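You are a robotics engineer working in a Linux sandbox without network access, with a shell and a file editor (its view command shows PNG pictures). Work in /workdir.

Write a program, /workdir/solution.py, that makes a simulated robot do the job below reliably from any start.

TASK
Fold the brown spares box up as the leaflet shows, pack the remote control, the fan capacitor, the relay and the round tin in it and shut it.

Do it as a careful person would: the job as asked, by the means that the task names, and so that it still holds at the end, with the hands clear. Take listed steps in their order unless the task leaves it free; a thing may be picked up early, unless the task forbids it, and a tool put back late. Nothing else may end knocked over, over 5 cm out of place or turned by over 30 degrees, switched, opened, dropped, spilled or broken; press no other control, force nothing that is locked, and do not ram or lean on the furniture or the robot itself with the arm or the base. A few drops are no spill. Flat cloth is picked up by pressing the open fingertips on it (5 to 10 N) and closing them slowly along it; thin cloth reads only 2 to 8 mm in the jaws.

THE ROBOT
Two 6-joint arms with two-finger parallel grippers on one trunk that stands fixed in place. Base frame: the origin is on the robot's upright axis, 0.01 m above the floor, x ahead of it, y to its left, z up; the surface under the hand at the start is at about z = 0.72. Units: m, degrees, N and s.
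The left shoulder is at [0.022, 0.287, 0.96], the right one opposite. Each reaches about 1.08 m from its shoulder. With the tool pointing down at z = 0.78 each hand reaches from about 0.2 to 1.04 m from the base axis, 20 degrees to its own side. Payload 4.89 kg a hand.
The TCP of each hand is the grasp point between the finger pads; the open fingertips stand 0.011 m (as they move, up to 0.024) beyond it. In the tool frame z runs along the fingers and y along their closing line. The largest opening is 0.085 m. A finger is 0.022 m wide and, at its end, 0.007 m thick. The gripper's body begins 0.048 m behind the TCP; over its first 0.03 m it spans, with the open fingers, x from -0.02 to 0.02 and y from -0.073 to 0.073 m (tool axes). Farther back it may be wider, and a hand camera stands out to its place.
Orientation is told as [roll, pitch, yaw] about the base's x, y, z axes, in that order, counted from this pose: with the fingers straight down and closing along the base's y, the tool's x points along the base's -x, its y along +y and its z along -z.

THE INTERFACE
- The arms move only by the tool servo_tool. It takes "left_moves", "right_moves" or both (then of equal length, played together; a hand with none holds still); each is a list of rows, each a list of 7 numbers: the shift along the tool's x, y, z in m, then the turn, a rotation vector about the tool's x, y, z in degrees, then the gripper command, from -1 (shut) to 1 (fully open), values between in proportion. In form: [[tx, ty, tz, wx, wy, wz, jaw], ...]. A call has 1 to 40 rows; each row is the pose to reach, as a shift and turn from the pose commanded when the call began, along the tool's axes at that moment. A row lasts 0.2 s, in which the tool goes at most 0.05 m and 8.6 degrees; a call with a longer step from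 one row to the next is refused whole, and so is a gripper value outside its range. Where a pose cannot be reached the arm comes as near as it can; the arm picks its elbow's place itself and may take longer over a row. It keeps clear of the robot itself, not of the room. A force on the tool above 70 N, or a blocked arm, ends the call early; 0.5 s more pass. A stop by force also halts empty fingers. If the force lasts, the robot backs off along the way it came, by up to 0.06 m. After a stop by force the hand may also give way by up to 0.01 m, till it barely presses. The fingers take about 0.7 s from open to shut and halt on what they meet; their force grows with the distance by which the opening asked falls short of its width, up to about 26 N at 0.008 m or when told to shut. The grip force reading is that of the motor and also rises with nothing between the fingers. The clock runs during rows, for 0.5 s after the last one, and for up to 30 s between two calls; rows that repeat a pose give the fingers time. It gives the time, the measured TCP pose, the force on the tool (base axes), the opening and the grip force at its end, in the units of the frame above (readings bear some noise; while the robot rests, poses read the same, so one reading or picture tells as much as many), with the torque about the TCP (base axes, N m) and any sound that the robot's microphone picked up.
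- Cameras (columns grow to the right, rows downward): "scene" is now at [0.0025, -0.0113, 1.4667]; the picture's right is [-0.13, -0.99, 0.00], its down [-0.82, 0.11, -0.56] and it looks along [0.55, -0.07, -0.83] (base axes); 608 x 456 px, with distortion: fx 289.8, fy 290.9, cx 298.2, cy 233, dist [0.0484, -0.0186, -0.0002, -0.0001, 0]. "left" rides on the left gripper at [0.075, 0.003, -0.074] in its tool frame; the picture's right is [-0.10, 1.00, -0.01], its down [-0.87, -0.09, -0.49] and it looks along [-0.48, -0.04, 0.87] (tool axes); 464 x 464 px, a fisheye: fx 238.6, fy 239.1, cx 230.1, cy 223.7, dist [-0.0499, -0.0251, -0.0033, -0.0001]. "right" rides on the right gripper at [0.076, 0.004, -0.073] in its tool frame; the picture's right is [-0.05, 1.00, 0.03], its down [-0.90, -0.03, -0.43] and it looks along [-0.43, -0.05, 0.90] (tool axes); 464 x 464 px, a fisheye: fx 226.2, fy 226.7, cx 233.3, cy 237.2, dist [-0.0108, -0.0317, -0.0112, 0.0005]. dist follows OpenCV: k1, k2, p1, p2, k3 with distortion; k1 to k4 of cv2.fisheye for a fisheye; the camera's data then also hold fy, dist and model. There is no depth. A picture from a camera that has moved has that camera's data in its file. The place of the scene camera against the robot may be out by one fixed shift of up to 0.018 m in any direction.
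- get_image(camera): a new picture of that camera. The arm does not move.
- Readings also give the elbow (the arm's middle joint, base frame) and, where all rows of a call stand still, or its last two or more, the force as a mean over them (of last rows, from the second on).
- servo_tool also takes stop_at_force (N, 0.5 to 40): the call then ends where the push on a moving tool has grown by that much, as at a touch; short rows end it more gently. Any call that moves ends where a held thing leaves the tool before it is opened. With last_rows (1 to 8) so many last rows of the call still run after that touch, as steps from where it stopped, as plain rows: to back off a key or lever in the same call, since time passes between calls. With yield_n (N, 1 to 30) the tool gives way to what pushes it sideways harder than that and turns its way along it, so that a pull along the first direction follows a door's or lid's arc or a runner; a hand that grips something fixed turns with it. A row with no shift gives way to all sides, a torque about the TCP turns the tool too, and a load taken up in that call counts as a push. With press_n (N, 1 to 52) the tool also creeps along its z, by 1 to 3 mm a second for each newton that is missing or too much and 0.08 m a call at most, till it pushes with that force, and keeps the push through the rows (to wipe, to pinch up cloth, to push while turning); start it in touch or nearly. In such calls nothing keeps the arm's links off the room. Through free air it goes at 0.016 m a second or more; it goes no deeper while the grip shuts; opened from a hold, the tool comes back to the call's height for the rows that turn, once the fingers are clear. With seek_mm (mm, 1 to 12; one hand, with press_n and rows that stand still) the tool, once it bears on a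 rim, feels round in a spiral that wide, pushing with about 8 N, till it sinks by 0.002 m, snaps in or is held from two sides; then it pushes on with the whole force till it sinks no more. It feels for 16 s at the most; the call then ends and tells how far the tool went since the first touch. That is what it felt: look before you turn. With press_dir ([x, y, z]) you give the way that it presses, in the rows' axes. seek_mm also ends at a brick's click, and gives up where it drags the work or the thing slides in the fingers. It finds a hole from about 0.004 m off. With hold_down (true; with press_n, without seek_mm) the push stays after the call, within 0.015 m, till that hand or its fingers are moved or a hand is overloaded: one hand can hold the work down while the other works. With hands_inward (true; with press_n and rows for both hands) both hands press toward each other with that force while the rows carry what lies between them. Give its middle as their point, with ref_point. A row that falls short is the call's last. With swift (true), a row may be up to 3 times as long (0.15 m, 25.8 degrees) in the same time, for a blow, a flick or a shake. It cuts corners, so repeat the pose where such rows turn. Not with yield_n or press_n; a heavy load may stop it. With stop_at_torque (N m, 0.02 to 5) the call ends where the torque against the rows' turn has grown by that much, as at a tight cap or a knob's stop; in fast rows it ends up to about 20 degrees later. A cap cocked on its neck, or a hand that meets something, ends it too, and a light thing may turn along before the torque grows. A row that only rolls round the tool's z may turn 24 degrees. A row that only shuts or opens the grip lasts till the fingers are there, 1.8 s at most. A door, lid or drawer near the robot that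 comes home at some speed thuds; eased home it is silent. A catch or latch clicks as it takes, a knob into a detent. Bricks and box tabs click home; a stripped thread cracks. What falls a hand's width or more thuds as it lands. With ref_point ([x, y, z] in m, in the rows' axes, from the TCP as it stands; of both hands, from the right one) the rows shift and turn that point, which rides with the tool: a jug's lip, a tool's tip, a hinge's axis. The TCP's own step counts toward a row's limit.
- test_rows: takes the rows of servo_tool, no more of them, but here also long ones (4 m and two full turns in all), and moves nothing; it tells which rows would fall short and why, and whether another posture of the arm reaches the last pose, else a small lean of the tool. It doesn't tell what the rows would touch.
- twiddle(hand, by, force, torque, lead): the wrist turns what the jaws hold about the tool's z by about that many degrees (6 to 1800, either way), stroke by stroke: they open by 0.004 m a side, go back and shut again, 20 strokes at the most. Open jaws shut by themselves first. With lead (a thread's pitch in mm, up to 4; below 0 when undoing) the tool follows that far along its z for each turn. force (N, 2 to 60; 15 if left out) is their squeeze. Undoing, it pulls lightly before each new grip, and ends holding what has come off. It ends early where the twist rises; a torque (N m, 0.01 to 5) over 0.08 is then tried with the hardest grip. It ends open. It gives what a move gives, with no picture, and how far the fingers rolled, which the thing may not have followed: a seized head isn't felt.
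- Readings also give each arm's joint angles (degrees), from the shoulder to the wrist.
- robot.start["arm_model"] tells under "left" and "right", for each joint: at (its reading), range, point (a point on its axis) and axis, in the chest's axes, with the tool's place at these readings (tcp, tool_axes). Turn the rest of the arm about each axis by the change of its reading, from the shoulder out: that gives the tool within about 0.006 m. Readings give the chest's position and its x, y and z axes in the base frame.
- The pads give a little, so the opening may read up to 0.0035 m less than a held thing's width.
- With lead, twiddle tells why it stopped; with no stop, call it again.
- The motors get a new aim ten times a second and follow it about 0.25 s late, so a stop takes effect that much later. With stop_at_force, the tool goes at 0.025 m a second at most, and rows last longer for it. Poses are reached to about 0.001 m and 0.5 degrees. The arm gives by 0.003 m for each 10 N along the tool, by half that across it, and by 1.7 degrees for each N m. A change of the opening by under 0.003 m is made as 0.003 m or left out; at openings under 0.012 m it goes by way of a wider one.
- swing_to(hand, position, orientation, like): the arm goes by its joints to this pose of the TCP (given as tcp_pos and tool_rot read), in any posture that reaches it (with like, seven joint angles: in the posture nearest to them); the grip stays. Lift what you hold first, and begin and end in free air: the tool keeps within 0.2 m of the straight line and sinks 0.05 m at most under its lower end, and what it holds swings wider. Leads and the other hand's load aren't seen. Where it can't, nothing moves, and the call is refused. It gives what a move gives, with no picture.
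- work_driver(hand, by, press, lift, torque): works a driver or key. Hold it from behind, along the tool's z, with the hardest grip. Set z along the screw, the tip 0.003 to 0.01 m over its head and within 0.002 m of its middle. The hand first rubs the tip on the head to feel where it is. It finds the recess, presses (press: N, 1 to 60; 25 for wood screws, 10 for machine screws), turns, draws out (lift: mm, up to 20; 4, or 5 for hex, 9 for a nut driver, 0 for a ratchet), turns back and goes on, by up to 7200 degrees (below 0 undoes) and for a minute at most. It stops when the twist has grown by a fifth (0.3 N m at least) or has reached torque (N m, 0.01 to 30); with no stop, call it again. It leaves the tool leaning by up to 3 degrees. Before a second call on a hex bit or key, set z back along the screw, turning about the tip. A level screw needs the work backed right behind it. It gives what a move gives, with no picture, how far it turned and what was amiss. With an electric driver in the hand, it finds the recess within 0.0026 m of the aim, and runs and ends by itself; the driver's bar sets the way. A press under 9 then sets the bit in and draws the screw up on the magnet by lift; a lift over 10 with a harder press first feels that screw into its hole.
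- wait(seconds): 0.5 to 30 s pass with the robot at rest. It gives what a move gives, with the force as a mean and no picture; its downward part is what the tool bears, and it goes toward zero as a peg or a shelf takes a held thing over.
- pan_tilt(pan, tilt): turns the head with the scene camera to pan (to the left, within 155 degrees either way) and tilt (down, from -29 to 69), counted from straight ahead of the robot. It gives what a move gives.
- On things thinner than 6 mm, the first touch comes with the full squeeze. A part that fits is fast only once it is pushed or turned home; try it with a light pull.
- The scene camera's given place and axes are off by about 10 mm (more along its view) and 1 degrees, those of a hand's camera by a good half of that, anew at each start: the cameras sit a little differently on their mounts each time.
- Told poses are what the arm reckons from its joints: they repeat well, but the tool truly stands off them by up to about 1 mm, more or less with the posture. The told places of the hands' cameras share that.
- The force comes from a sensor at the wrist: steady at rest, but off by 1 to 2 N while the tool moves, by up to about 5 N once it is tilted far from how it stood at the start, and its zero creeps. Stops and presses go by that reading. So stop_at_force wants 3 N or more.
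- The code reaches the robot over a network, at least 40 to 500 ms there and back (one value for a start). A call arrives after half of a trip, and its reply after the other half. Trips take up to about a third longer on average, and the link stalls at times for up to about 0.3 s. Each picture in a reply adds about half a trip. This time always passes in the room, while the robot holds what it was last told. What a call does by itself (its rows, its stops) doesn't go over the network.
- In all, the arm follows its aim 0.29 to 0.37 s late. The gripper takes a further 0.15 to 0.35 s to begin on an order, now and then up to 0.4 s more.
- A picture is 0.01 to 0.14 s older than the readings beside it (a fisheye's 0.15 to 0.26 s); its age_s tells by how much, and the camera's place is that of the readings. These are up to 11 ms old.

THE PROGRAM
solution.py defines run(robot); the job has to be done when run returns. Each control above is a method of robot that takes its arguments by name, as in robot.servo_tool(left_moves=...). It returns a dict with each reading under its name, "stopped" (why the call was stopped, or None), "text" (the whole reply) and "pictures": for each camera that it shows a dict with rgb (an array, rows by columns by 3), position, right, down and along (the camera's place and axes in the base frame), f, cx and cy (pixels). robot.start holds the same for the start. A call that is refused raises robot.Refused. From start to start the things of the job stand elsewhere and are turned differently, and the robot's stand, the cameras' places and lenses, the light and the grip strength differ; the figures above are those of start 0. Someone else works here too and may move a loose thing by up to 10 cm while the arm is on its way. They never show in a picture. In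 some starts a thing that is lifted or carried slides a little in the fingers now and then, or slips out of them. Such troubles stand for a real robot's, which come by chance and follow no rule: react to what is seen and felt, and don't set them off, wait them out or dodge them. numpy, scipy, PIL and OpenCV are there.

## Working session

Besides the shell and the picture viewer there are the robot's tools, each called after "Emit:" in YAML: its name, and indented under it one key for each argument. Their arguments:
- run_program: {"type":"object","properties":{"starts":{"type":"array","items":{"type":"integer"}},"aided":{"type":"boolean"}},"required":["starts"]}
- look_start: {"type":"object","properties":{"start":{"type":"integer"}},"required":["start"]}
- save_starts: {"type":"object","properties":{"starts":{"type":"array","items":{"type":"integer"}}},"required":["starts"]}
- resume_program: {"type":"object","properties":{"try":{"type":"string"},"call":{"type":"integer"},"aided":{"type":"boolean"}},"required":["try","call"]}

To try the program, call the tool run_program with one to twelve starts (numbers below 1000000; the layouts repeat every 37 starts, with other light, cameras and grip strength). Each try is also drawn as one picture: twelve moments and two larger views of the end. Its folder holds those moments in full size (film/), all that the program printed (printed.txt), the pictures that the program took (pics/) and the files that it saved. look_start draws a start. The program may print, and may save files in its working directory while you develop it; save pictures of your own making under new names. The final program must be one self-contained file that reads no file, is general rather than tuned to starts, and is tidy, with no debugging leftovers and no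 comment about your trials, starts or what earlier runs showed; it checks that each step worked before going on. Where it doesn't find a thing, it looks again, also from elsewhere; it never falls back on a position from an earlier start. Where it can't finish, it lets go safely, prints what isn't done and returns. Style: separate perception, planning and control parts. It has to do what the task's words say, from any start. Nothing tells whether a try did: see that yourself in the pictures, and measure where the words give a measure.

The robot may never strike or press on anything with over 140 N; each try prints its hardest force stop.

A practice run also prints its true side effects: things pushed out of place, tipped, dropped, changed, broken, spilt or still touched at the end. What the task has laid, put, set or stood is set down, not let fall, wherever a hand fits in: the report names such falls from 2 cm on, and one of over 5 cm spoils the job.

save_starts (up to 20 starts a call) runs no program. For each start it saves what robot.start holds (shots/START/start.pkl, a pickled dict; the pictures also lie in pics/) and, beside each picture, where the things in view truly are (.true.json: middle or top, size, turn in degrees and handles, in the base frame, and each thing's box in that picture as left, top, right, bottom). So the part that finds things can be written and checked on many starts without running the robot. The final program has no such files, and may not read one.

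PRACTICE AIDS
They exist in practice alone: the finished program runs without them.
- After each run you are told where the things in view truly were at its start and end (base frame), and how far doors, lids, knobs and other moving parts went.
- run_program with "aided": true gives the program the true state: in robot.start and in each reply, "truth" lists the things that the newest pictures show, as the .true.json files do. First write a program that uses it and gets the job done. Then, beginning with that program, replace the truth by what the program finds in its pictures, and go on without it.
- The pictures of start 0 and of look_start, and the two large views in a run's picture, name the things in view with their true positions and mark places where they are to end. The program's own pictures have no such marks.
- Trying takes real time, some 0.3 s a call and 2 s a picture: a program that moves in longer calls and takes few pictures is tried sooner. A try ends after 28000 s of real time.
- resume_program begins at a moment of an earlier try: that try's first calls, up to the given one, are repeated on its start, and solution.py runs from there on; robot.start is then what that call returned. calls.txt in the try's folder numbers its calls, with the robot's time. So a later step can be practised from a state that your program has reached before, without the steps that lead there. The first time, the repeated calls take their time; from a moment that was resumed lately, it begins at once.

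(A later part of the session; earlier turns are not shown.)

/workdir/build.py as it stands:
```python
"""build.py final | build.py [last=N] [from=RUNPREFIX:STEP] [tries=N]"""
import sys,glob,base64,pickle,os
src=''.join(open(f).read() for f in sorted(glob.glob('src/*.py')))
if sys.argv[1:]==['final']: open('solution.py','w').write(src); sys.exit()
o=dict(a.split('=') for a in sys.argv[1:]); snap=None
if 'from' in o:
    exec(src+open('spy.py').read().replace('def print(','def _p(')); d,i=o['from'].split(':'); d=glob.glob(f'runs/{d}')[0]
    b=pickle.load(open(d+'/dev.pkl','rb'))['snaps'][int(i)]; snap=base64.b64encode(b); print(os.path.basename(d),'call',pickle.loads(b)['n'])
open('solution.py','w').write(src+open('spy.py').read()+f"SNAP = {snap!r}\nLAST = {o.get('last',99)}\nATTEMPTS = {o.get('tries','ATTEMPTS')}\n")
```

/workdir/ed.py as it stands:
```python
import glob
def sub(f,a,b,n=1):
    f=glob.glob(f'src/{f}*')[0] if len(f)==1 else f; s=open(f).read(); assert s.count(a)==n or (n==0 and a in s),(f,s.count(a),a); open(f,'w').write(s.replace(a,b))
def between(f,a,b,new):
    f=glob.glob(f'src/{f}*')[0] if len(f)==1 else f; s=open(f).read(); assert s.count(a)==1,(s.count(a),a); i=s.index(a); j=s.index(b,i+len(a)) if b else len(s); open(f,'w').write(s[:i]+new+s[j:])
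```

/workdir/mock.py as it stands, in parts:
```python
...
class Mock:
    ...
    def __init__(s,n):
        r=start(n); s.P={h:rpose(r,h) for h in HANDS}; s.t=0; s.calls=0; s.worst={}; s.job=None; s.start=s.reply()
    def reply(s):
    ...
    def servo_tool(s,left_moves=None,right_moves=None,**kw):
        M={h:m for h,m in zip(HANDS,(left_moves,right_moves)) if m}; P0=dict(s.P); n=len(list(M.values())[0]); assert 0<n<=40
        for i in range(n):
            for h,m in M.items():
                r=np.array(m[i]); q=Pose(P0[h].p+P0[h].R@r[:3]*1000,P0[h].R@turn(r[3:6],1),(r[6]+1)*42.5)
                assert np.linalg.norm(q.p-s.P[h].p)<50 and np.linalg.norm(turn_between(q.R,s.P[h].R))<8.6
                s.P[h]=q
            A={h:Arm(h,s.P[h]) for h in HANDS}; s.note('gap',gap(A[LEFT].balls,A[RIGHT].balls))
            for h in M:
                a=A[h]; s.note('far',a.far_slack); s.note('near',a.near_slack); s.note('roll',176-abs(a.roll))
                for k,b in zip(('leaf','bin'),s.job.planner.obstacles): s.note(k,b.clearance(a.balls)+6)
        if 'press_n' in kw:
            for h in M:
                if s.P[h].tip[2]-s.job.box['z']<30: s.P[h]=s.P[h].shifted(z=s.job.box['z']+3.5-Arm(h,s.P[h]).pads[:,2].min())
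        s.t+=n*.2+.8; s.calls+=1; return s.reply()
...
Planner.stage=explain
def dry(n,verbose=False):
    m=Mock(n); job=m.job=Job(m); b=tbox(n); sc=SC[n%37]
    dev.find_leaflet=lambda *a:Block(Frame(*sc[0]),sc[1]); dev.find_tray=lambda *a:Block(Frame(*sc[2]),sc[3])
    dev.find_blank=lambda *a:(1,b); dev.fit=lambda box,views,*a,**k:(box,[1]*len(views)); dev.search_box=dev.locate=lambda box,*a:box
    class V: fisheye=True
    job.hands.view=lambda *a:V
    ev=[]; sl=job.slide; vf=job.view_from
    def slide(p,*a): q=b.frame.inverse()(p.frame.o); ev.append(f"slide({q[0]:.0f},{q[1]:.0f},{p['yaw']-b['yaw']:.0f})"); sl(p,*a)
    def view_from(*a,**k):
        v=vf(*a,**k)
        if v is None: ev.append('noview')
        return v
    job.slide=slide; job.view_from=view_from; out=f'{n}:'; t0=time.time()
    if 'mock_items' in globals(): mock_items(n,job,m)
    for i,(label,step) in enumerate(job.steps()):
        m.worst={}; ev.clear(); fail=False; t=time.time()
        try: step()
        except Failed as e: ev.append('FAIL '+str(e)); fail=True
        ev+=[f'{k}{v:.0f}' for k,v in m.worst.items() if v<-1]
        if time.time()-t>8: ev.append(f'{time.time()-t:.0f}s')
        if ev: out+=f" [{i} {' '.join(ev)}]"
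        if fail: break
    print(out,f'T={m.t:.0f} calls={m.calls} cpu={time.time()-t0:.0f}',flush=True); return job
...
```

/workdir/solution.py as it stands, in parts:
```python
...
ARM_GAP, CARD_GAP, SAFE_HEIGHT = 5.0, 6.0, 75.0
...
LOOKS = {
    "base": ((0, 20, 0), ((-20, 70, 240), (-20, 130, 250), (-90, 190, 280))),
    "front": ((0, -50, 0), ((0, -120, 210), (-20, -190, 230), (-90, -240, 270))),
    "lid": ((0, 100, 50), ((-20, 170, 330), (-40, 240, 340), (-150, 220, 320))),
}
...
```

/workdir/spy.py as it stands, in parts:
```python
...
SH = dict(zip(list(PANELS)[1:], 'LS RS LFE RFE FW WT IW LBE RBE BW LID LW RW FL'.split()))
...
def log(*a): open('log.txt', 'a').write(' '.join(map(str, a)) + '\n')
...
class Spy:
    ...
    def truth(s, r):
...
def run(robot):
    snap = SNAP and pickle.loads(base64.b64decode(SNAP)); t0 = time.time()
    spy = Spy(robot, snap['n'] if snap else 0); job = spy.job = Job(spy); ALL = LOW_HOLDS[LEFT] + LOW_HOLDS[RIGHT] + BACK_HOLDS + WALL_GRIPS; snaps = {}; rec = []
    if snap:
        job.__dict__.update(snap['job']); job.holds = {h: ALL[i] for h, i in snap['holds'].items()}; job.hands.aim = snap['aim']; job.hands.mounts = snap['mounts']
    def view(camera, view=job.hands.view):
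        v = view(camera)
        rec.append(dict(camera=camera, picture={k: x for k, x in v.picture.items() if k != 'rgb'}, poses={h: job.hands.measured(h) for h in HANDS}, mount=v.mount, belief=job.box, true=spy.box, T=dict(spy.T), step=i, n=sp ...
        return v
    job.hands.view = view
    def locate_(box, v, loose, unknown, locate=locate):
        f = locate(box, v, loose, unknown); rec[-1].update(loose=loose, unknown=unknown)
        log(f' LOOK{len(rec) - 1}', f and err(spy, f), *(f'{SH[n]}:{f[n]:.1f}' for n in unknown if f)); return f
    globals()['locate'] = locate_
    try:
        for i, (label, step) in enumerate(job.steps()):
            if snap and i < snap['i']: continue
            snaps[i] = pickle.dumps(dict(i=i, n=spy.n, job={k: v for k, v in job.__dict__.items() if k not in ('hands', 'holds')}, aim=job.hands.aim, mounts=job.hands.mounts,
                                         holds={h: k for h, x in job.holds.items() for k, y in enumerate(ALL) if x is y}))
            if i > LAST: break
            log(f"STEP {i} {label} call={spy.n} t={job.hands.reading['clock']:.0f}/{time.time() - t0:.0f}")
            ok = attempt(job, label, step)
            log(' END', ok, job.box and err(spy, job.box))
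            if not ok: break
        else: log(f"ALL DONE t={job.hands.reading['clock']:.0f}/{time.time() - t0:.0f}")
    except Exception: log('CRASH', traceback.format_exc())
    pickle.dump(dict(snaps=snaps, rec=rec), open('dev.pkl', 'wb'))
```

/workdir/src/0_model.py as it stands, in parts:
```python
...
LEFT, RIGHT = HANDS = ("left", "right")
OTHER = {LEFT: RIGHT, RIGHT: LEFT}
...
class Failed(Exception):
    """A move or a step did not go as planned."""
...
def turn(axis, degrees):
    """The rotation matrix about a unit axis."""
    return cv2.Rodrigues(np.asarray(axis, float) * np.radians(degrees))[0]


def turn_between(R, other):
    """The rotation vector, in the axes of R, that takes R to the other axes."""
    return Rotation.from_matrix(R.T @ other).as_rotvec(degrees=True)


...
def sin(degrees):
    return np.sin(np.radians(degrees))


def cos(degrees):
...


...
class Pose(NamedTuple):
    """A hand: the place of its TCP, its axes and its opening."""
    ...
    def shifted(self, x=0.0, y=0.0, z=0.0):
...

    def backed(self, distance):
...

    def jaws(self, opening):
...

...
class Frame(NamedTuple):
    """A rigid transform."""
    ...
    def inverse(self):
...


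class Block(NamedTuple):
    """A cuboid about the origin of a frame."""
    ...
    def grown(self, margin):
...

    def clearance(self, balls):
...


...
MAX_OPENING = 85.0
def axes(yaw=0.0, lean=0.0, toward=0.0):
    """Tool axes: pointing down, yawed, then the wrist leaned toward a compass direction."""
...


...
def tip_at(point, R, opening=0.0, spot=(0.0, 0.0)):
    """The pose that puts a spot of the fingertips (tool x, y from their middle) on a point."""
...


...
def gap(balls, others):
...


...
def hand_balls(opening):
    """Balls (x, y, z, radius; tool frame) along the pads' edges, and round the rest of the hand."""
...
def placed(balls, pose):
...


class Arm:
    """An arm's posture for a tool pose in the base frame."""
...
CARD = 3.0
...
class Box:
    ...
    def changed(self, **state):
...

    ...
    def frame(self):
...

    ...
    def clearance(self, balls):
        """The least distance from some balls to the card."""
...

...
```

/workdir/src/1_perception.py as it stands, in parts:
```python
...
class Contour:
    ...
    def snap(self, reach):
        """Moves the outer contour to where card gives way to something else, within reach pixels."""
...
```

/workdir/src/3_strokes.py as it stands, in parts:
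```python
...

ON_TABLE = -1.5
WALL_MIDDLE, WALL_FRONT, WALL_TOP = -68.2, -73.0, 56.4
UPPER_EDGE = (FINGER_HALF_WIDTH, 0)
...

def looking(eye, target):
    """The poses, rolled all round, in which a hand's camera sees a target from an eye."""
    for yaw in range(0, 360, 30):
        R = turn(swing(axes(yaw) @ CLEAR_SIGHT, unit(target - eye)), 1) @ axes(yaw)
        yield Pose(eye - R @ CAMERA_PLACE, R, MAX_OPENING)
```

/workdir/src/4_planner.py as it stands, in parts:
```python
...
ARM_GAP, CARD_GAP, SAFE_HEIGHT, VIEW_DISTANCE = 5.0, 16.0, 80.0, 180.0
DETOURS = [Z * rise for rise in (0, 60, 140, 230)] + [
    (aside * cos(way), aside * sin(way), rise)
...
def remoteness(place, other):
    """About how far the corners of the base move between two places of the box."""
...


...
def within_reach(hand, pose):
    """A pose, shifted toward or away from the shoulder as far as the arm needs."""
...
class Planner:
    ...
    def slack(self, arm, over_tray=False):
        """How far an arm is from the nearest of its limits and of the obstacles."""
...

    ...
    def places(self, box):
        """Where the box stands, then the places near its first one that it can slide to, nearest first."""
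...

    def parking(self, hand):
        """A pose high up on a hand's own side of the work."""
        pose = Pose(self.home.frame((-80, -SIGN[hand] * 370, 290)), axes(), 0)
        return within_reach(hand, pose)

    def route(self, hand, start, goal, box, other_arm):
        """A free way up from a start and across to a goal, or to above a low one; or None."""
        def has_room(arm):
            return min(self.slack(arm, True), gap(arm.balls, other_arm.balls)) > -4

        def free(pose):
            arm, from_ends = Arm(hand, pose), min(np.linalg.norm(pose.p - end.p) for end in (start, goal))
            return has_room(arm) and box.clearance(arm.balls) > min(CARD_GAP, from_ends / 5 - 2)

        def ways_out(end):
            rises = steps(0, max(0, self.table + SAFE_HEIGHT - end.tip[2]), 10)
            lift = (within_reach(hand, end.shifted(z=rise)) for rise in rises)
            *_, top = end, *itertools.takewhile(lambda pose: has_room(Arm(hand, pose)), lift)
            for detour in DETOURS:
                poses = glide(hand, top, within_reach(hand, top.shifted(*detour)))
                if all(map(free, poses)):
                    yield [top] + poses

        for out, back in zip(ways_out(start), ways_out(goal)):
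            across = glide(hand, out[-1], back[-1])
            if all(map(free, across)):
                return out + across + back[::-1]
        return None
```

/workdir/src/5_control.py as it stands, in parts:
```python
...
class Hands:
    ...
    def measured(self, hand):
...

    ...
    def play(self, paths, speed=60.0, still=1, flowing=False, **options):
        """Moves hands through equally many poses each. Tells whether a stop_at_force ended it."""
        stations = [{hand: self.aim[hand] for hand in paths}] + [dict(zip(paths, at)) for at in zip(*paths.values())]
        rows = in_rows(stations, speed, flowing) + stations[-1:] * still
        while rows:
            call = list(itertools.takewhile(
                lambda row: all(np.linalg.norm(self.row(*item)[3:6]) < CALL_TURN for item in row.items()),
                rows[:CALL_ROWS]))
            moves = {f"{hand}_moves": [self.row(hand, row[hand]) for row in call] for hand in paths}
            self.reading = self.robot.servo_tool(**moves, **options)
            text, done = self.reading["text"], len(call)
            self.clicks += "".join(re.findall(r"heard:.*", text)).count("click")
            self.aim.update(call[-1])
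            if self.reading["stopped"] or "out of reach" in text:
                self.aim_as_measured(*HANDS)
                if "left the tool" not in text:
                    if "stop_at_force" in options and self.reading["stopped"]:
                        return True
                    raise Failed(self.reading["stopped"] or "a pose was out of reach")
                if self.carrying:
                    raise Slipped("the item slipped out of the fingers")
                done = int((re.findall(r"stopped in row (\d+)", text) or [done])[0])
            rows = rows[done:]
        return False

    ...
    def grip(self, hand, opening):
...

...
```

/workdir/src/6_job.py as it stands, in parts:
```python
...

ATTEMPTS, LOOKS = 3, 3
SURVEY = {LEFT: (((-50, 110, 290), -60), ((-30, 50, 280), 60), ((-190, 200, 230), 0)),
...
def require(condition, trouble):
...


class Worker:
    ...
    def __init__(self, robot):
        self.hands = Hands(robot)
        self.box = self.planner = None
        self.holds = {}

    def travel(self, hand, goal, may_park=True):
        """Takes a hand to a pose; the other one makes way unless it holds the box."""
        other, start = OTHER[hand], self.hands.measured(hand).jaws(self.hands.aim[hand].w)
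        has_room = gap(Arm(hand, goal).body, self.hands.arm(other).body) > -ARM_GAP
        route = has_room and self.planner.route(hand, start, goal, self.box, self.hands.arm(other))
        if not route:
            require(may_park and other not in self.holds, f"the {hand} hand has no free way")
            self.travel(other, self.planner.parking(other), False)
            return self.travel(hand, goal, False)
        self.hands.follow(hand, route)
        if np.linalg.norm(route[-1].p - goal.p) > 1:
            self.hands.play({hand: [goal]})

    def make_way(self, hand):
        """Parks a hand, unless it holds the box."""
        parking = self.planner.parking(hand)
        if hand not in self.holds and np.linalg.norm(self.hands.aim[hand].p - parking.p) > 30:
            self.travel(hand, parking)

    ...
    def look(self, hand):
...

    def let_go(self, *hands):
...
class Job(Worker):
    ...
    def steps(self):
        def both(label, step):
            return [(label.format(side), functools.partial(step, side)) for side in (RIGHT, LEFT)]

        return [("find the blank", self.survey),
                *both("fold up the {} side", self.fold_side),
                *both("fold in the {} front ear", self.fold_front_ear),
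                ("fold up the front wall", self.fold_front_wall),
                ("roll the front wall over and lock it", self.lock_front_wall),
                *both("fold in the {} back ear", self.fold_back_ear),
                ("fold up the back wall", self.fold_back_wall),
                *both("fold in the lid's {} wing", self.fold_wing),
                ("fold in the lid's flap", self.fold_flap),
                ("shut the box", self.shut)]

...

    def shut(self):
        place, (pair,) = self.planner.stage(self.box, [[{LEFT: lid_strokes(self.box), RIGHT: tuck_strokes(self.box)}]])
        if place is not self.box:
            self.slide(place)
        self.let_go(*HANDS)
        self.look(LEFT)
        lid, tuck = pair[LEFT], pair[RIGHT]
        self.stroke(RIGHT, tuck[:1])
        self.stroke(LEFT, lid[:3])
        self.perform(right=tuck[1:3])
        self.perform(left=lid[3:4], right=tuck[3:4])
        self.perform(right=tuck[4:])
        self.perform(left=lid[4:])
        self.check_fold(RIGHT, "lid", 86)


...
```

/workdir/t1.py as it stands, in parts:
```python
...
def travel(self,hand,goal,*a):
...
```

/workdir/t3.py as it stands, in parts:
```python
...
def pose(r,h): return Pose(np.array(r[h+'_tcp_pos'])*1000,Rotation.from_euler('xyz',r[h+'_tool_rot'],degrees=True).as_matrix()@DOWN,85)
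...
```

```bash
cd /workdir && cat >> src/0_model.py <<'E'


class Kind(NamedTuple):
    """What an item is like: its usual size, how far pins stand off along its y, and its place in the box."""
    size: tuple
    pins: float
    slot: tuple
    round: bool = False


ITEMS = {
    "remote control": Kind((38.5, 117, 18), 0, (0, 38)),
    "fan capacitor": Kind((47.5, 35, 20), 8, (-55, -23)),
    "relay": Kind((34, 29, 21), 8, (2, -23)),
    "round tin": Kind((40, 40, 19), 0, (56, -23), True),
}
E
cat > src/2_items.py <<'E'


def find_items(views, names, tray):
    return {}


def confirm_item(view, name, item):
    return None
E
python3 - <<'E'
from ed import *
sub('3','def looking','''def grasps(name, item, others):
    """Ways to take an item from above: the room that the fingers have, the pose there and the pose in the box."""
    kind = ITEMS[name]
    turns, offsets = range(0, 180, 15 if kind.round else 90), (0, 13, -13) if item.size[1] > MAX_OPENING else (0,)
    for yaw, offset, flip, play in itertools.product(turns, offsets, (0, 180), (12, 7)):
        across_pins = yaw > 0 and not kind.round
        width = item.size[1] + 2 * kind.pins if across_pins else item.size[0]
        if width + play < MAX_OPENING:
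            pick = item.frame(tip_at((0, offset, GRASP_HEIGHT - item.size[2] / 2), axes(yaw - 90 + flip), width))
            balls = placed(np.vstack(hand_balls(round(width + play))), pick)
            room = min([item_clearance(*other, balls) for other in others] + [play / 2, 1 if across_pins else play])
            for way in (1, -1):
                x, y = kind.slot
                put = tip_at((x - way * offset, y, CARD + GRASP_HEIGHT), axes(90 - 90 * way + flip), width)
                yield room, pick.jaws(width + play), put


def item_clearance(name, item, balls):
    if ITEMS[name].round:
        return item._replace(size=item.size * Z).clearance(balls) - item.size[0] / 2
    return item.grown(Y * ITEMS[name].pins).clearance(balls)


def looking''')
sub('3','ON_TABLE = -1.5\n','ON_TABLE, GRASP_HEIGHT = -1.5, 9.0\n')
between('4','    def parking','    def route','''    def transfer(self, box, options):
        """The nearest place for the box at which a hand can make one of some grasps; that hand and the grasp."""
        def reaches(hand, pose):
            return all(self.slack(Arm(hand, pose.shifted(z=rise)), True) > 0 for rise in (0, SAFE_HEIGHT))

        options = [(hand, pick, put) for hand in (RIGHT, LEFT) for _, pick, put in options if reaches(hand, pick)]
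        for place in self.places(box):
            fitting = [(abs(Arm(hand, pick).roll - Arm(hand, place.frame(put)).roll) + 400 * (hand == LEFT), hand, pick, put)
                       for hand, pick, put in options if reaches(hand, place.frame(put))]
            if fitting:
                return place, *min(fitting, key=lambda option: option[0])[1:]
        raise Failed("no hand reaches both the item and the box")

    def parking(self, hand, other_poses):
        """A pose high up on a hand's own side of the work, well clear of some poses of the other hand."""
        def room(pose):
            return min([gap(Arm(hand, pose).body, Arm(OTHER[hand], other).body) for other in other_poses] + [120])

        return max((within_reach(hand, Pose(self.home.frame((-80, y, 290)), axes(), 0)) for y in PARKING[hand]), key=room)

''')
sub('4','DETOURS = ','PARKING = {LEFT: (370,), RIGHT: (-370, -550, -730)}\nDETOURS = ')
sub('6','self.planner.parking(other), False','self.planner.parking(other, [start, goal]), False')
between('6','    def make_way','        if hand not in','''    def make_way(self, hand, *other_poses):
        """Parks a hand, unless it holds the box."""
        parking = self.planner.parking(hand, [self.hands.aim[OTHER[hand]], *other_poses])
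''')
sub('6','''        self.holds = {}
''','''        self.holds, self.items, self.packed = {}, {}, []
''')
sub('6','''                ("shut the box"''','''                *((f"pack the {name}", functools.partial(self.pack, name)) for name in ITEMS),
                ("shut the box"''')
sub('6','''    def shut(self):''','''    def search_items(self):
        """Finds the items still to be packed in pictures from all round the tray."""
        require(self.planner.tray, "the tray is not to be seen")
        middle = self.planner.tray.frame.o
        views = [self.view_from(RIGHT, middle + (110 * cos(way), 110 * sin(way), 230), middle) for way in (90, 0, -90, 180)]
        wanted = [name for name in ITEMS if name not in self.packed]
        self.items = find_items([view for view in views if view], wanted, self.planner.tray)
        require(self.items, "no item is to be seen")

    def next_grasps(self):
        """The first item that has room for the fingers, and its roomiest grasps."""
        options = {name: list(grasps(name, item, [other for other in self.items.items() if other[0] != name]))
                   for name, item in self.items.items()}
        rooms = {name: max(room for room, _, _ in options[name]) for name in options}
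        name = max(rooms, key=lambda name: min(rooms[name], 3))
        return name, [option for option in options[name] if option[0] > rooms[name] - 1]

    def pick_up(self, hand, name, pick):
        """Takes an item, if it still lies where it was seen. Gives the pose in which it was taken."""
        self.travel(hand, pick.backed(SAFE_HEIGHT - 10).jaws(MAX_OPENING))
        item = confirm_item(self.hands.view(hand), name, self.items[name])
        require(item, f"the {name} isn't where it was")
        pick = item.frame(self.items[name].frame.inverse()(pick))
        self.hands.play({hand: [pick.backed(25)]}, still=2)
        require(not self.hands.play({hand: [pick]}, stop_at_force=TOUCH), "a finger met something")
        self.hands.grip(hand, 0)
        require(5 < pick.w - self.hands.measured(hand).w < 26, "the fingers didn't close on it")
        return pick

    def set_down(self, hand, pose):
        """Lowers a carried item until it touches. Lets go of it if that is near a pose, and tells so."""
        self.travel(hand, pose.backed(SAFE_HEIGHT - 10).jaws(0))
        self.hands.play({hand: [pose.backed(-4).jaws(0)]}, 20, stop_at_force=TOUCH)
        landed = self.hands.measured(hand).p[2] < pose.p[2] + 12
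        if landed:
            self.hands.carrying = False
            self.hands.grip(hand, self.hands.measured(hand).w + 8)
        self.hands.play({hand: [self.hands.aim[hand].backed(30)]})
        return landed

    def pack_one(self):
        self.let_go(*HANDS)
        self.look(RIGHT)
        if not self.items:
            self.search_items()
        name, options = self.next_grasps()
        place, hand, pick, put = self.planner.transfer(self.box, options)
        if place is not self.box:
            self.slide(place)
            self.let_go(*HANDS)
            self.look(hand)
        self.make_way(OTHER[hand], pick, self.box.frame(put))
        pick = self.pick_up(hand, name, pick)
        self.hands.carrying = True
        if not self.set_down(hand, self.box.frame(put)):
            self.set_down(hand, pick)
            raise Failed("something is in the way in the box")
        self.packed.append(name)
        del self.items[name]

    def pack(self, name):
        try:
            while name not in self.packed:
                self.pack_one()
        except Failed:
            self.items = {}
            raise

    def shut(self):''')
sub('6','ATTEMPTS, LOOKS = 3, 3','ATTEMPTS, LOOKS, TOUCH = 3, 3, 4.0')
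sub('5','''                if self.carrying:
''','''                if self.carrying:
                    self.carrying = False
''')
# ---- dev
sub('spy.py','''*(f'{SH[n]}:{f[n]:.1f}' for n in unknown if f)); return f
    globals()['locate'] = locate_
''','''*(f'{SH[n]}:{f[n]:.1f}' for n in unknown if f))
        if CHEAT and spy.box and (not f or remoteness(f, spy.box) > 3.5 or any(abs(f[n] - spy.box[n]) > 3 for n in (*loose, *unknown))):
            log('  CHEAT'); return box.changed(**{n: spy.box[n] for n in ('x', 'y', 'yaw', *loose, *unknown)})
        return f
    def true_item(n):
        t = spy.T[n]; return Block(Frame(np.array(t['centre']) * 1000, turn(Z, t['yaw'])), np.array(t['size']) * 1000 - Y * ITEMS[n].pins)
    def item_err(n, f):
        if not f or n not in spy.T: return f'{n}:{f and V(f.frame.o)}'
        t = true_item(n); return f"{n}:{V(np.r_[t.frame.inverse()(f.frame.o), (turn_between(t.frame.R, f.frame.R)[2] + 90) % 180 - 90, (f.size - t.size)[:2]])}"
    def find_items_(views, names, *a, find_items=find_items):
        f = find_items(views, names, *a); rec[-1].update(items=names, count=len(views), args=a)
        log(f' ITEMS{len(rec) - 1}', *(item_err(n, f.get(n)) for n in names))
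        return {n: true_item(n) for n in names} if CHEAT > 1 else f
    def confirm_item_(v, n, item, confirm_item=confirm_item):
        f = confirm_item(v, n, item); rec[-1].update(confirm=(n, item)); log(f' CONFIRM{len(rec) - 1}', item_err(n, f))
        return f if CHEAT < 2 else np.linalg.norm(true_item(n).frame.o - item.frame.o) < 4 and item
    globals().update(locate=locate_, find_items=find_items_, confirm_item=confirm_item_)
''')
sub('spy.py',"job.holds = {h: ALL[i] for h, i in snap['holds'].items()}","job.holds = {h: ALL[i] for h, i in snap['holds'].items()}")
sub('build.py','''\\nLAST = ''','''\\nCHEAT = {o.get('cheat',0)}\\nLAST = ''')
sub('mock.py','def dry(','''def mock_items(n,job,m):
    T=truth(n)
    dev.find_items=lambda v,names,*a:{k:Block(Frame(np.array(T[k]['centre'])*1000,turn(Z,T[k]['yaw'])),np.array(T[k]['size'])*1000-Y*ITEMS[k].pins) for k in names}
    dev.confirm_item=lambda v,k,item:item
    pu=job.pick_up
    def pick_up(h,k,p):
        m.ev.append(f'{h[0]}:{k.split()[-1][:3]}:{job.next_grasps()[1][0][0]:.0f}'); m.least=p.w-10
        try: return pu(h,k,p)
        finally: m.least=0
    job.pick_up=pick_up
def dry(''')
sub('mock.py','(r[6]+1)*42.5)','max(s.least,(r[6]+1)*42.5))')
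sub('mock.py','s.t=0; s.calls=0;','s.t=s.least=s.calls=0;')
sub('mock.py','ev=[]; sl','ev=m.ev=[]; sl')
E
python3 mock.py 0 7 4 16 | sort -n
```

```text
0: [10 slide(0,0,45)] [11 slide(0,0,30)] [13 r:con:6] [14 r:cap:6] [15 r:rel:6] [16 r:tin:6] T=777 calls=335 cpu=21
4: [3 slide(0,0,-30)] [6 slide(-20,0,-15) gap-4] [10 slide(-20,-20,30)] [12 slide(-20,-20,15)] [13 l:con:6] [14 l:cap:6] [15 l:rel:6] [16 l:tin:6] [17 slide(-40,-20,15)] T=927 calls=395 cpu=22
7: [3 slide(0,0,-15)] [4 slide(0,0,0)] [5 slide(-20,-0,0)] [6 slide(-20,-40,30)] [13 l:con:6] [14 l:cap:5] [15 l:rel:6] [16 l:tin:6] T=918 calls=389 cpu=24
16: [7 slide(0,0,15)] [10 slide(0,0,75)] [13 r:con:6] [14 r:cap:6] [15 r:rel:6] [16 r:tin:6] T=760 calls=326 cpu=19
```

```bash
cd /workdir && python3 build.py cheat=2 tries=1
```

```text
(no output)
```

Emit:
run_program:
  starts: [0,7,26,4]
  aided: true

```text
start 0: the program ran to its end; ended at 655 s after 283 calls; force stops 0; side effects: none; picture: runs/051_start0/film.png
truly, at the start (base frame, m): brown spares box middle [0.591, 0.076, 0.722], turned -42.0 degrees; remote control middle [0.401, -0.284, 0.734], turned 19.0 degrees; brown spares box inside top [0.592, 0.077, 0.723], turned -42.0 degrees; fan capacitor middle [0.484, -0.319, 0.734], turned 119.0 degrees; relay middle [0.481, -0.221, 0.735], turned 114.0 degrees; round tin middle [0.435, -0.167, 0.734], turned -117.0 degrees; brown spares box back wall middle [0.657, 0.149, 0.722], turned to -0.0 degrees (shut 90.0, open 0.0); brown spares box left back ear middle [0.565, 0.231, 0.722], turned to 0.0 degrees (shut 90.0, open 0.0); brown spares box left side middle [0.499, 0.158, 0.722], turned to -0.0 degrees (shut 90.0, open 0.0); brown spares box lid middle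 [0.719, 0.218, 0.722], turned to -0.0 degrees (shut 90.0, open 0.0); brown spares box right back ear middle [0.747, 0.066, 0.722], turned to 0.0 degrees (shut 90.0, open 0.0); brown spares box right side middle [0.682, -0.007, 0.722], turned to 0.0 degrees (shut 90.0, open 0.0); brown spares box front wall middle [0.525, 0.003, 0.722], turned to -0.0 degrees (shut 90.0, open 0.0); blue picking tray middle [0.443, -0.261, 0.726], turned -160.0 degrees; brown spares box left lid wing middle [0.638, 0.295, 0.722], turned to 0.0 degrees (shut 90.0, open 0.0); brown spares box wall top middle [0.505, -0.019, 0.722], turned to -0.0 degrees (shut 90.0, open 0.0)
truly, at the end (base frame, m): brown spares box middle [0.594, 0.077, 0.722], turned -13.0 degrees; remote control middle [0.401, -0.284, 0.734], turned 19.0 degrees; brown spares box inside top [0.594, 0.079, 0.723], turned -13.0 degrees; fan capacitor middle [0.484, -0.319, 0.734], turned 119.0 degrees; relay middle [0.481, -0.221, 0.735], turned 114.0 degrees; round tin middle [0.435, -0.167, 0.734], turned -117.0 degrees; brown spares box wall top middle [0.578, 0.011, 0.775], turned to 83.9 degrees (shut 90.0, open 0.0); brown spares box inner wall middle [0.579, 0.014, 0.75], turned to 95.2 degrees (shut 90.0, open 0.0); brown spares box front wall middle [0.577, 0.007, 0.749], turned to 89.5 degrees (shut 90.0, open 0.0); brown spares box left side middle [0.499, 0.099, 0.749], turned to 89.2 degrees (shut 90.0, open 0.0); brown spares box right side middle [0.688, 0.056, 0.749], turned to 89.1 degrees (shut 90.0, open 0.0); brown spares box left back ear middle [0.543, 0.157, 0.749], turned to 93.0 degrees (shut 90.0, open 0.0); brown spares box right back ear middle [0.674, 0.128, 0.749], turned to 91.7 degrees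 (shut 90.0, open 0.0); brown spares box back wall middle [0.614, 0.167, 0.74], turned to 41.2 degrees (shut 90.0, open 0.0); brown spares box right lid wing middle [0.717, 0.204, 0.817], turned to 90.0 degrees (shut 90.0, open 0.0); brown spares box lid flap middle [0.645, 0.301, 0.858], turned to 1.3 degrees (shut 90.0, open 0.0)
truly, parts that move: brown spares box back wall turns from 90 (shut) to 0 (open) degrees: -0 at the start, -0.3 to 42.6 on the way, 41.2 at the end; brown spares box left back ear turns from 90 (shut) to 0 (open) degrees: 0 at the start, -27.9 to 160.2 on the way, 93 at the end; brown spares box left side turns from 90 (shut) to 0 (open) degrees: -0 at the start, -0 to 146.4 on the way, 89.2 at the end; brown spares box lid turns from 90 (shut) to 0 (open) degrees: -0 at the start, -1.5 to 10.2 on the way, -0.7 at the end; brown spares box right back ear turns from 90 (shut) to 0 (open) degrees: 0 at the start, -23.1 to 157.8 on the way, 91.7 at the end; brown spares box right side turns from 90 (shut) to 0 (open) degrees: 0 at the start, 0 to 144.5 on the way, 89.1 at the end; brown spares box front wall turns from 90 (shut) to 0 (open) degrees: -0 at the start, -0 to 92.5 on the way, 89.5 at the end; brown spares box left lid wing turns from 90 (shut) to 0 (open) degrees: 0 at the start, 0 to 149.1 on the way, 87.5 at the end
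fold in the lid's left wing: the fold isn't seen to have stayed

start 7: the program ran to its end; ended at 194 s after 75 calls; force stops 0; side effects: none; picture: runs/051_start7/film.png
truly, at the start (base frame, m): brown spares box middle [0.446, 0.588, 0.736], turned -2.0 degrees; remote control middle [0.433, 0.22, 0.747], turned 50.0 degrees; brown spares box inside top [0.446, 0.589, 0.737], turned -2.0 degrees; fan capacitor middle [0.355, 0.193, 0.748], turned 171.0 degrees; relay middle [0.401, 0.156, 0.75], turned 140.0 degrees; round tin middle [0.464, 0.102, 0.748], turned -6.0 degrees; blue picking tray middle [0.427, 0.185, 0.74], turned 64.0 degrees; brown spares box left side middle [0.323, 0.591, 0.736], turned to 0.0 degrees (shut 90.0, open 0.0); brown spares box front wall middle [0.443, 0.489, 0.736], turned to -0.0 degrees (shut 90.0, open 0.0); brown spares box left front ear middle [0.32, 0.494, 0.736], turned to -0.0 degrees (shut 90.0, open 0.0); brown spares box wall top middle [0.442, 0.46, 0.736], turned to -0.0 degrees (shut 90.0, open 0.0); brown spares box inner wall middle [0.442, 0.43, 0.736], turned to -0.0 degrees (shut 90.0, open 0.0); brown spares box back wall middle [0.449, 0.686, 0.736], turned to -0.0 degrees (shut 90.0, open 0.0); brown spares box left back ear middle [0.326, 0.689, 0.736], turned to 0.0 degrees (shut 90.0, open 0.0); brown spares box right side middle [0.569, 0.584, 0.736], turned to 0.0 degrees (shut 90.0, open 0.0); brown spares box right front ear middle [0.566, 0.487, 0.736], turned to -0.0 degrees (shut 90.0, open 0.0)
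truly, at the end (base frame, m): brown spares box middle [0.449, 0.589, 0.736], turned -2.0 degrees; remote control middle [0.433, 0.22, 0.747], turned 50.0 degrees; brown spares box inside top [0.449, 0.591, 0.737], turned -2.0 degrees; fan capacitor middle [0.355, 0.193, 0.748], turned 171.0 degrees; relay middle [0.401, 0.156, 0.75], turned 140.0 degrees; round tin middle [0.464, 0.102, 0.748], turned -6.0 degrees; brown spares box wall top middle [0.444, 0.461, 0.736], turned to -0.0 degrees (shut 90.0, open 0.0); brown spares box front wall middle [0.445, 0.491, 0.736], turned to 0.1 degrees (shut 90.0, open 0.0); brown spares box inner wall middle [0.443, 0.432, 0.736], turned to -0.0 degrees (shut 90.0, open 0.0); brown spares box right front ear middle [0.549, 0.488, 0.762], turned to -11.8 degrees (shut 90.0, open 0.0); brown spares box left front ear middle [0.322, 0.496, 0.736], turned to 0.1 degrees (shut 90.0, open 0.0); brown spares box right side middle [0.547, 0.585, 0.763], turned to 86.4 degrees (shut 90.0, open 0.0); brown spares box left side middle [0.326, 0.594, 0.736], turned to 0.0 degrees (shut 90.0, open 0.0); brown spares box lid middle [0.456, 0.78, 0.736], turned to 0.0 degrees (shut 90.0, open 0.0); brown spares box lid flap middle [0.459, 0.869, 0.736], turned to 0.0 degrees (shut 90.0, open 0.0); brown spares box right lid wing middle [0.568, 0.779, 0.736], turned to 0.0 degrees (shut 90.0, open 0.0)
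truly, parts that move: brown spares box left side turns from 90 (shut) to 0 (open) degrees: 0 at the start, 0 to 0 on the way, 0 at the end; brown spares box front wall turns from 90 (shut) to 0 (open) degrees: -0 at the start, -0 to 0.1 on the way, 0.1 at the end; brown spares box left front ear turns from 90 (shut) to 0 (open) degrees: -0 at the start, -0 to 0.1 on the way, 0.1 at the end; brown spares box wall top turns from 90 (shut) to 0 (open) degrees: -0 at the start, -0 to -0 on the way, -0 at the end; brown spares box inner wall turns from 90 (shut) to 0 (open) degrees: -0 at the start, -0 to -0 on the way, -0 at the end; brown spares box back wall turns from 90 (shut) to 0 (open) degrees: -0 at the start, -0 to -0 on the way, -0 at the end; brown spares box left back ear turns from 90 (shut) to 0 (open) degrees: 0 at the start, 0 to 0 on the way, 0 at the end; brown spares box right side turns from 90 (shut) to 0 (open) degrees: 0 at the start, 0 to 145.6 on the way, 86.4 at the end
fold up the left side: the fold isn't seen to have stayed

start 26: the program ran to its end; ended at 116 s after 57 calls; force stops 2, the hardest at 74 N; side effects: spares box is still touched; picture: runs/051_start26/film.png
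truly, at the start (base frame, m): brown spares box middle [0.527, 0.258, 0.733], turned -8.0 degrees; remote control middle [0.662, -0.234, 0.745], turned 153.0 degrees; brown spares box inside top [0.527, 0.26, 0.735], turned -8.0 degrees; fan capacitor middle [0.614, -0.138, 0.745], turned -26.0 degrees; relay middle [0.597, -0.21, 0.747], turned 162.0 degrees; round tin middle [0.566, -0.252, 0.744], turned -146.0 degrees; brown spares box right front ear middle [0.636, 0.145, 0.733], turned to -0.0 degrees (shut 90.0, open 0.0); brown spares box front wall middle [0.514, 0.161, 0.733], turned to -0.0 degrees (shut 90.0, open 0.0); blue picking tray middle [0.621, -0.207, 0.737], turned -30.0 degrees; brown spares box wall top middle [0.51, 0.131, 0.733], turned to -0.0 degrees (shut 90.0, open 0.0); brown spares box right side middle [0.649, 0.242, 0.733], turned to 0.0 degrees (shut 90.0, open 0.0); brown spares box inner wall middle [0.506, 0.102, 0.733], turned to -0.0 degrees (shut 90.0, open 0.0); box leaflet middle [0.835, 0.298, 0.864], turned -88.0 degrees; brown spares box right back ear middle [0.662, 0.338, 0.733], turned to 0.0 degrees (shut 90.0, open 0.0); brown spares box back wall middle [0.54, 0.355, 0.733], turned to -0.0 degrees (shut 90.0, open 0.0); brown spares box left front ear middle [0.392, 0.178, 0.733], turned to -0.0 degrees (shut 90.0, open 0.0)
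truly, at the end (base frame, m): brown spares box middle [0.53, 0.258, 0.733], turned -8.0 degrees; brown spares box inside top [0.53, 0.26, 0.735], turned -8.0 degrees; fan capacitor middle [0.614, -0.138, 0.745], turned -26.0 degrees; relay middle [0.597, -0.21, 0.747], turned 162.0 degrees; brown spares box front wall middle [0.517, 0.161, 0.733], turned to 0.0 degrees (shut 90.0, open 0.0); brown spares box left side middle [0.408, 0.275, 0.734], turned to 2.5 degrees (shut 90.0, open 0.0); brown spares box wall top middle [0.513, 0.131, 0.733], turned to -0.0 degrees (shut 90.0, open 0.0); brown spares box inner wall middle [0.509, 0.102, 0.733], turned to -0.0 degrees (shut 90.0, open 0.0); brown spares box left back ear middle [0.421, 0.371, 0.734], turned to 0.0 degrees (shut 90.0, open 0.0); brown spares box right front ear middle [0.62, 0.148, 0.759], turned to -10.4 degrees (shut 90.0, open 0.0); brown spares box right side middle [0.628, 0.245, 0.76], turned to 85.8 degrees (shut 90.0, open 0.0); brown spares box left front ear middle [0.395, 0.178, 0.734], turned to 0.0 degrees (shut 90.0, open 0.0); brown spares box back wall middle [0.543, 0.356, 0.733], turned to -0.0 degrees (shut 90.0, open 0.0); brown spares box left lid wing middle [0.445, 0.466, 0.733], turned to 0.0 degrees (shut 90.0, open 0.0); brown spares box right back ear middle [0.646, 0.34, 0.759], turned to -10.4 degrees (shut 90.0, open 0.0); brown spares box lid middle [0.556, 0.448, 0.733], turned to 0.0 degrees (shut 90.0, open 0.0)
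truly, parts that move: brown spares box right front ear turns from 90 (shut) to 0 (open) degrees: -0 at the start, -23.9 to -0 on the way, -10.4 at the end; brown spares box front wall turns from 90 (shut) to 0 (open) degrees: -0 at the start, -0 to -0 on the way, 0 at the end; brown spares box wall top turns from 90 (shut) to 0 (open) degrees: -0 at the start, -0 to -0 on the way, -0 at the end; brown spares box right side turns from 90 (shut) to 0 (open) degrees: 0 at the start, 0 to 144.8 on the way, 85.8 at the end; brown spares box inner wall turns from 90 (shut) to 0 (open) degrees: -0 at the start, -0 to -0 on the way, -0 at the end; brown spares box right back ear turns from 90 (shut) to 0 (open) degrees: 0 at the start, -23.9 to 0 on the way, -10.4 at the end; brown spares box back wall turns from 90 (shut) to 0 (open) degrees: -0 at the start, -0 to -0 on the way, -0 at the end; brown spares box left front ear turns from 90 (shut) to 0 (open) degrees: -0 at the start, -0 to -0 on the way, 0 at the end
fold up the left side: stopped in row 8 (left hand): the force on the tool passed its limit at 74 N (the readings are from after the stop); the commanded pose is now the measured one

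start 4: the program ran to its end; ended at 314 s after 129 calls; force stops 0; side effects: none; picture: runs/051_start4/film.png
truly, at the start (base frame, m): brown spares box middle [0.845, 0.256, 0.732], turned -2.0 degrees; remote control middle [0.591, -0.082, 0.742], turned -65.0 degrees; brown spares box inside top [0.845, 0.258, 0.733], turned -2.0 degrees; fan capacitor middle [0.677, -0.112, 0.743], turned 88.0 degrees; relay middle [0.63, -0.158, 0.745], turned -71.0 degrees; round tin middle [0.566, -0.177, 0.742], turned -74.0 degrees; blue picking tray middle [0.61, -0.111, 0.736], turned 108.0 degrees; brown spares box left front ear middle [0.718, 0.163, 0.732], turned to -0.0 degrees (shut 90.0, open 0.0); brown spares box left side middle [0.721, 0.26, 0.732], turned to 0.0 degrees (shut 90.0, open 0.0); brown spares box left back ear middle [0.725, 0.358, 0.732], turned to 0.0 degrees (shut 90.0, open 0.0); brown spares box front wall middle [0.841, 0.158, 0.732], turned to -0.0 degrees (shut 90.0, open 0.0); brown spares box wall top middle [0.84, 0.128, 0.732], turned to -0.0 degrees (shut 90.0, open 0.0); brown spares box inner wall middle [0.839, 0.098, 0.732], turned to -0.0 degrees (shut 90.0, open 0.0)
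truly, at the end (base frame, m): brown spares box middle [0.845, 0.257, 0.732], turned -32.0 degrees; remote control middle [0.591, -0.082, 0.742], turned -65.0 degrees; brown spares box inside top [0.846, 0.258, 0.733], turned -32.0 degrees; fan capacitor middle [0.677, -0.112, 0.743], turned 88.0 degrees; relay middle [0.63, -0.158, 0.745], turned -71.0 degrees; round tin middle [0.566, -0.177, 0.742], turned -74.0 degrees; brown spares box left back ear middle [0.806, 0.395, 0.757], turned to -8.7 degrees (shut 90.0, open 0.0); brown spares box back wall middle [0.897, 0.341, 0.732], turned to -0.0 degrees (shut 90.0, open 0.0); brown spares box left side middle [0.759, 0.31, 0.758], turned to 80.5 degrees (shut 90.0, open 0.0); brown spares box left front ear middle [0.747, 0.234, 0.763], turned to 84.6 degrees (shut 90.0, open 0.0); brown spares box inner wall middle [0.778, 0.148, 0.797], turned to 1.1 degrees (shut 90.0, open 0.0); brown spares box right back ear middle [0.986, 0.284, 0.757], turned to -10.0 degrees (shut 90.0, open 0.0); brown spares box lid middle [0.945, 0.42, 0.732], turned to 0.0 degrees (shut 90.0, open 0.0); brown spares box right side middle [0.931, 0.204, 0.758], turned to 80.1 degrees (shut 90.0, open 0.0); brown spares box front wall middle [0.799, 0.181, 0.752], turned to 49.0 degrees (shut 90.0, open 0.0); brown spares box left lid wing middle [0.852, 0.481, 0.732], turned to 0.0 degrees (shut 90.0, open 0.0)
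truly, parts that move: brown spares box left front ear turns from 90 (shut) to 0 (open) degrees: -0 at the start, -21 to 146.4 on the way, 84.6 at the end; brown spares box left side turns from 90 (shut) to 0 (open) degrees: 0 at the start, 0 to 143.7 on the way, 80.5 at the end; brown spares box left back ear turns from 90 (shut) to 0 (open) degrees: 0 at the start, -21 to 0 on the way, -8.7 at the end; brown spares box front wall turns from 90 (shut) to 0 (open) degrees: -0 at the start, -0 to 90.2 on the way, 49 at the end; brown spares box wall top turns from 90 (shut) to 0 (open) degrees: -0 at the start, -1.2 to 14.1 on the way, -0.1 at the end; brown spares box inner wall turns from 90 (shut) to 0 (open) degrees: -0 at the start, -1 to 13.1 on the way, 1.1 at the end; brown spares box right front ear turns from 90 (shut) to 0 (open) degrees: -0 at the start, -23 to 143.2 on the way, 82.8 at the end; brown spares box back wall turns from 90 (shut) to 0 (open) degrees: -0 at the start, -0 to -0 on the way, -0 at the end
roll the front wall over and lock it: the box can't be slid
```

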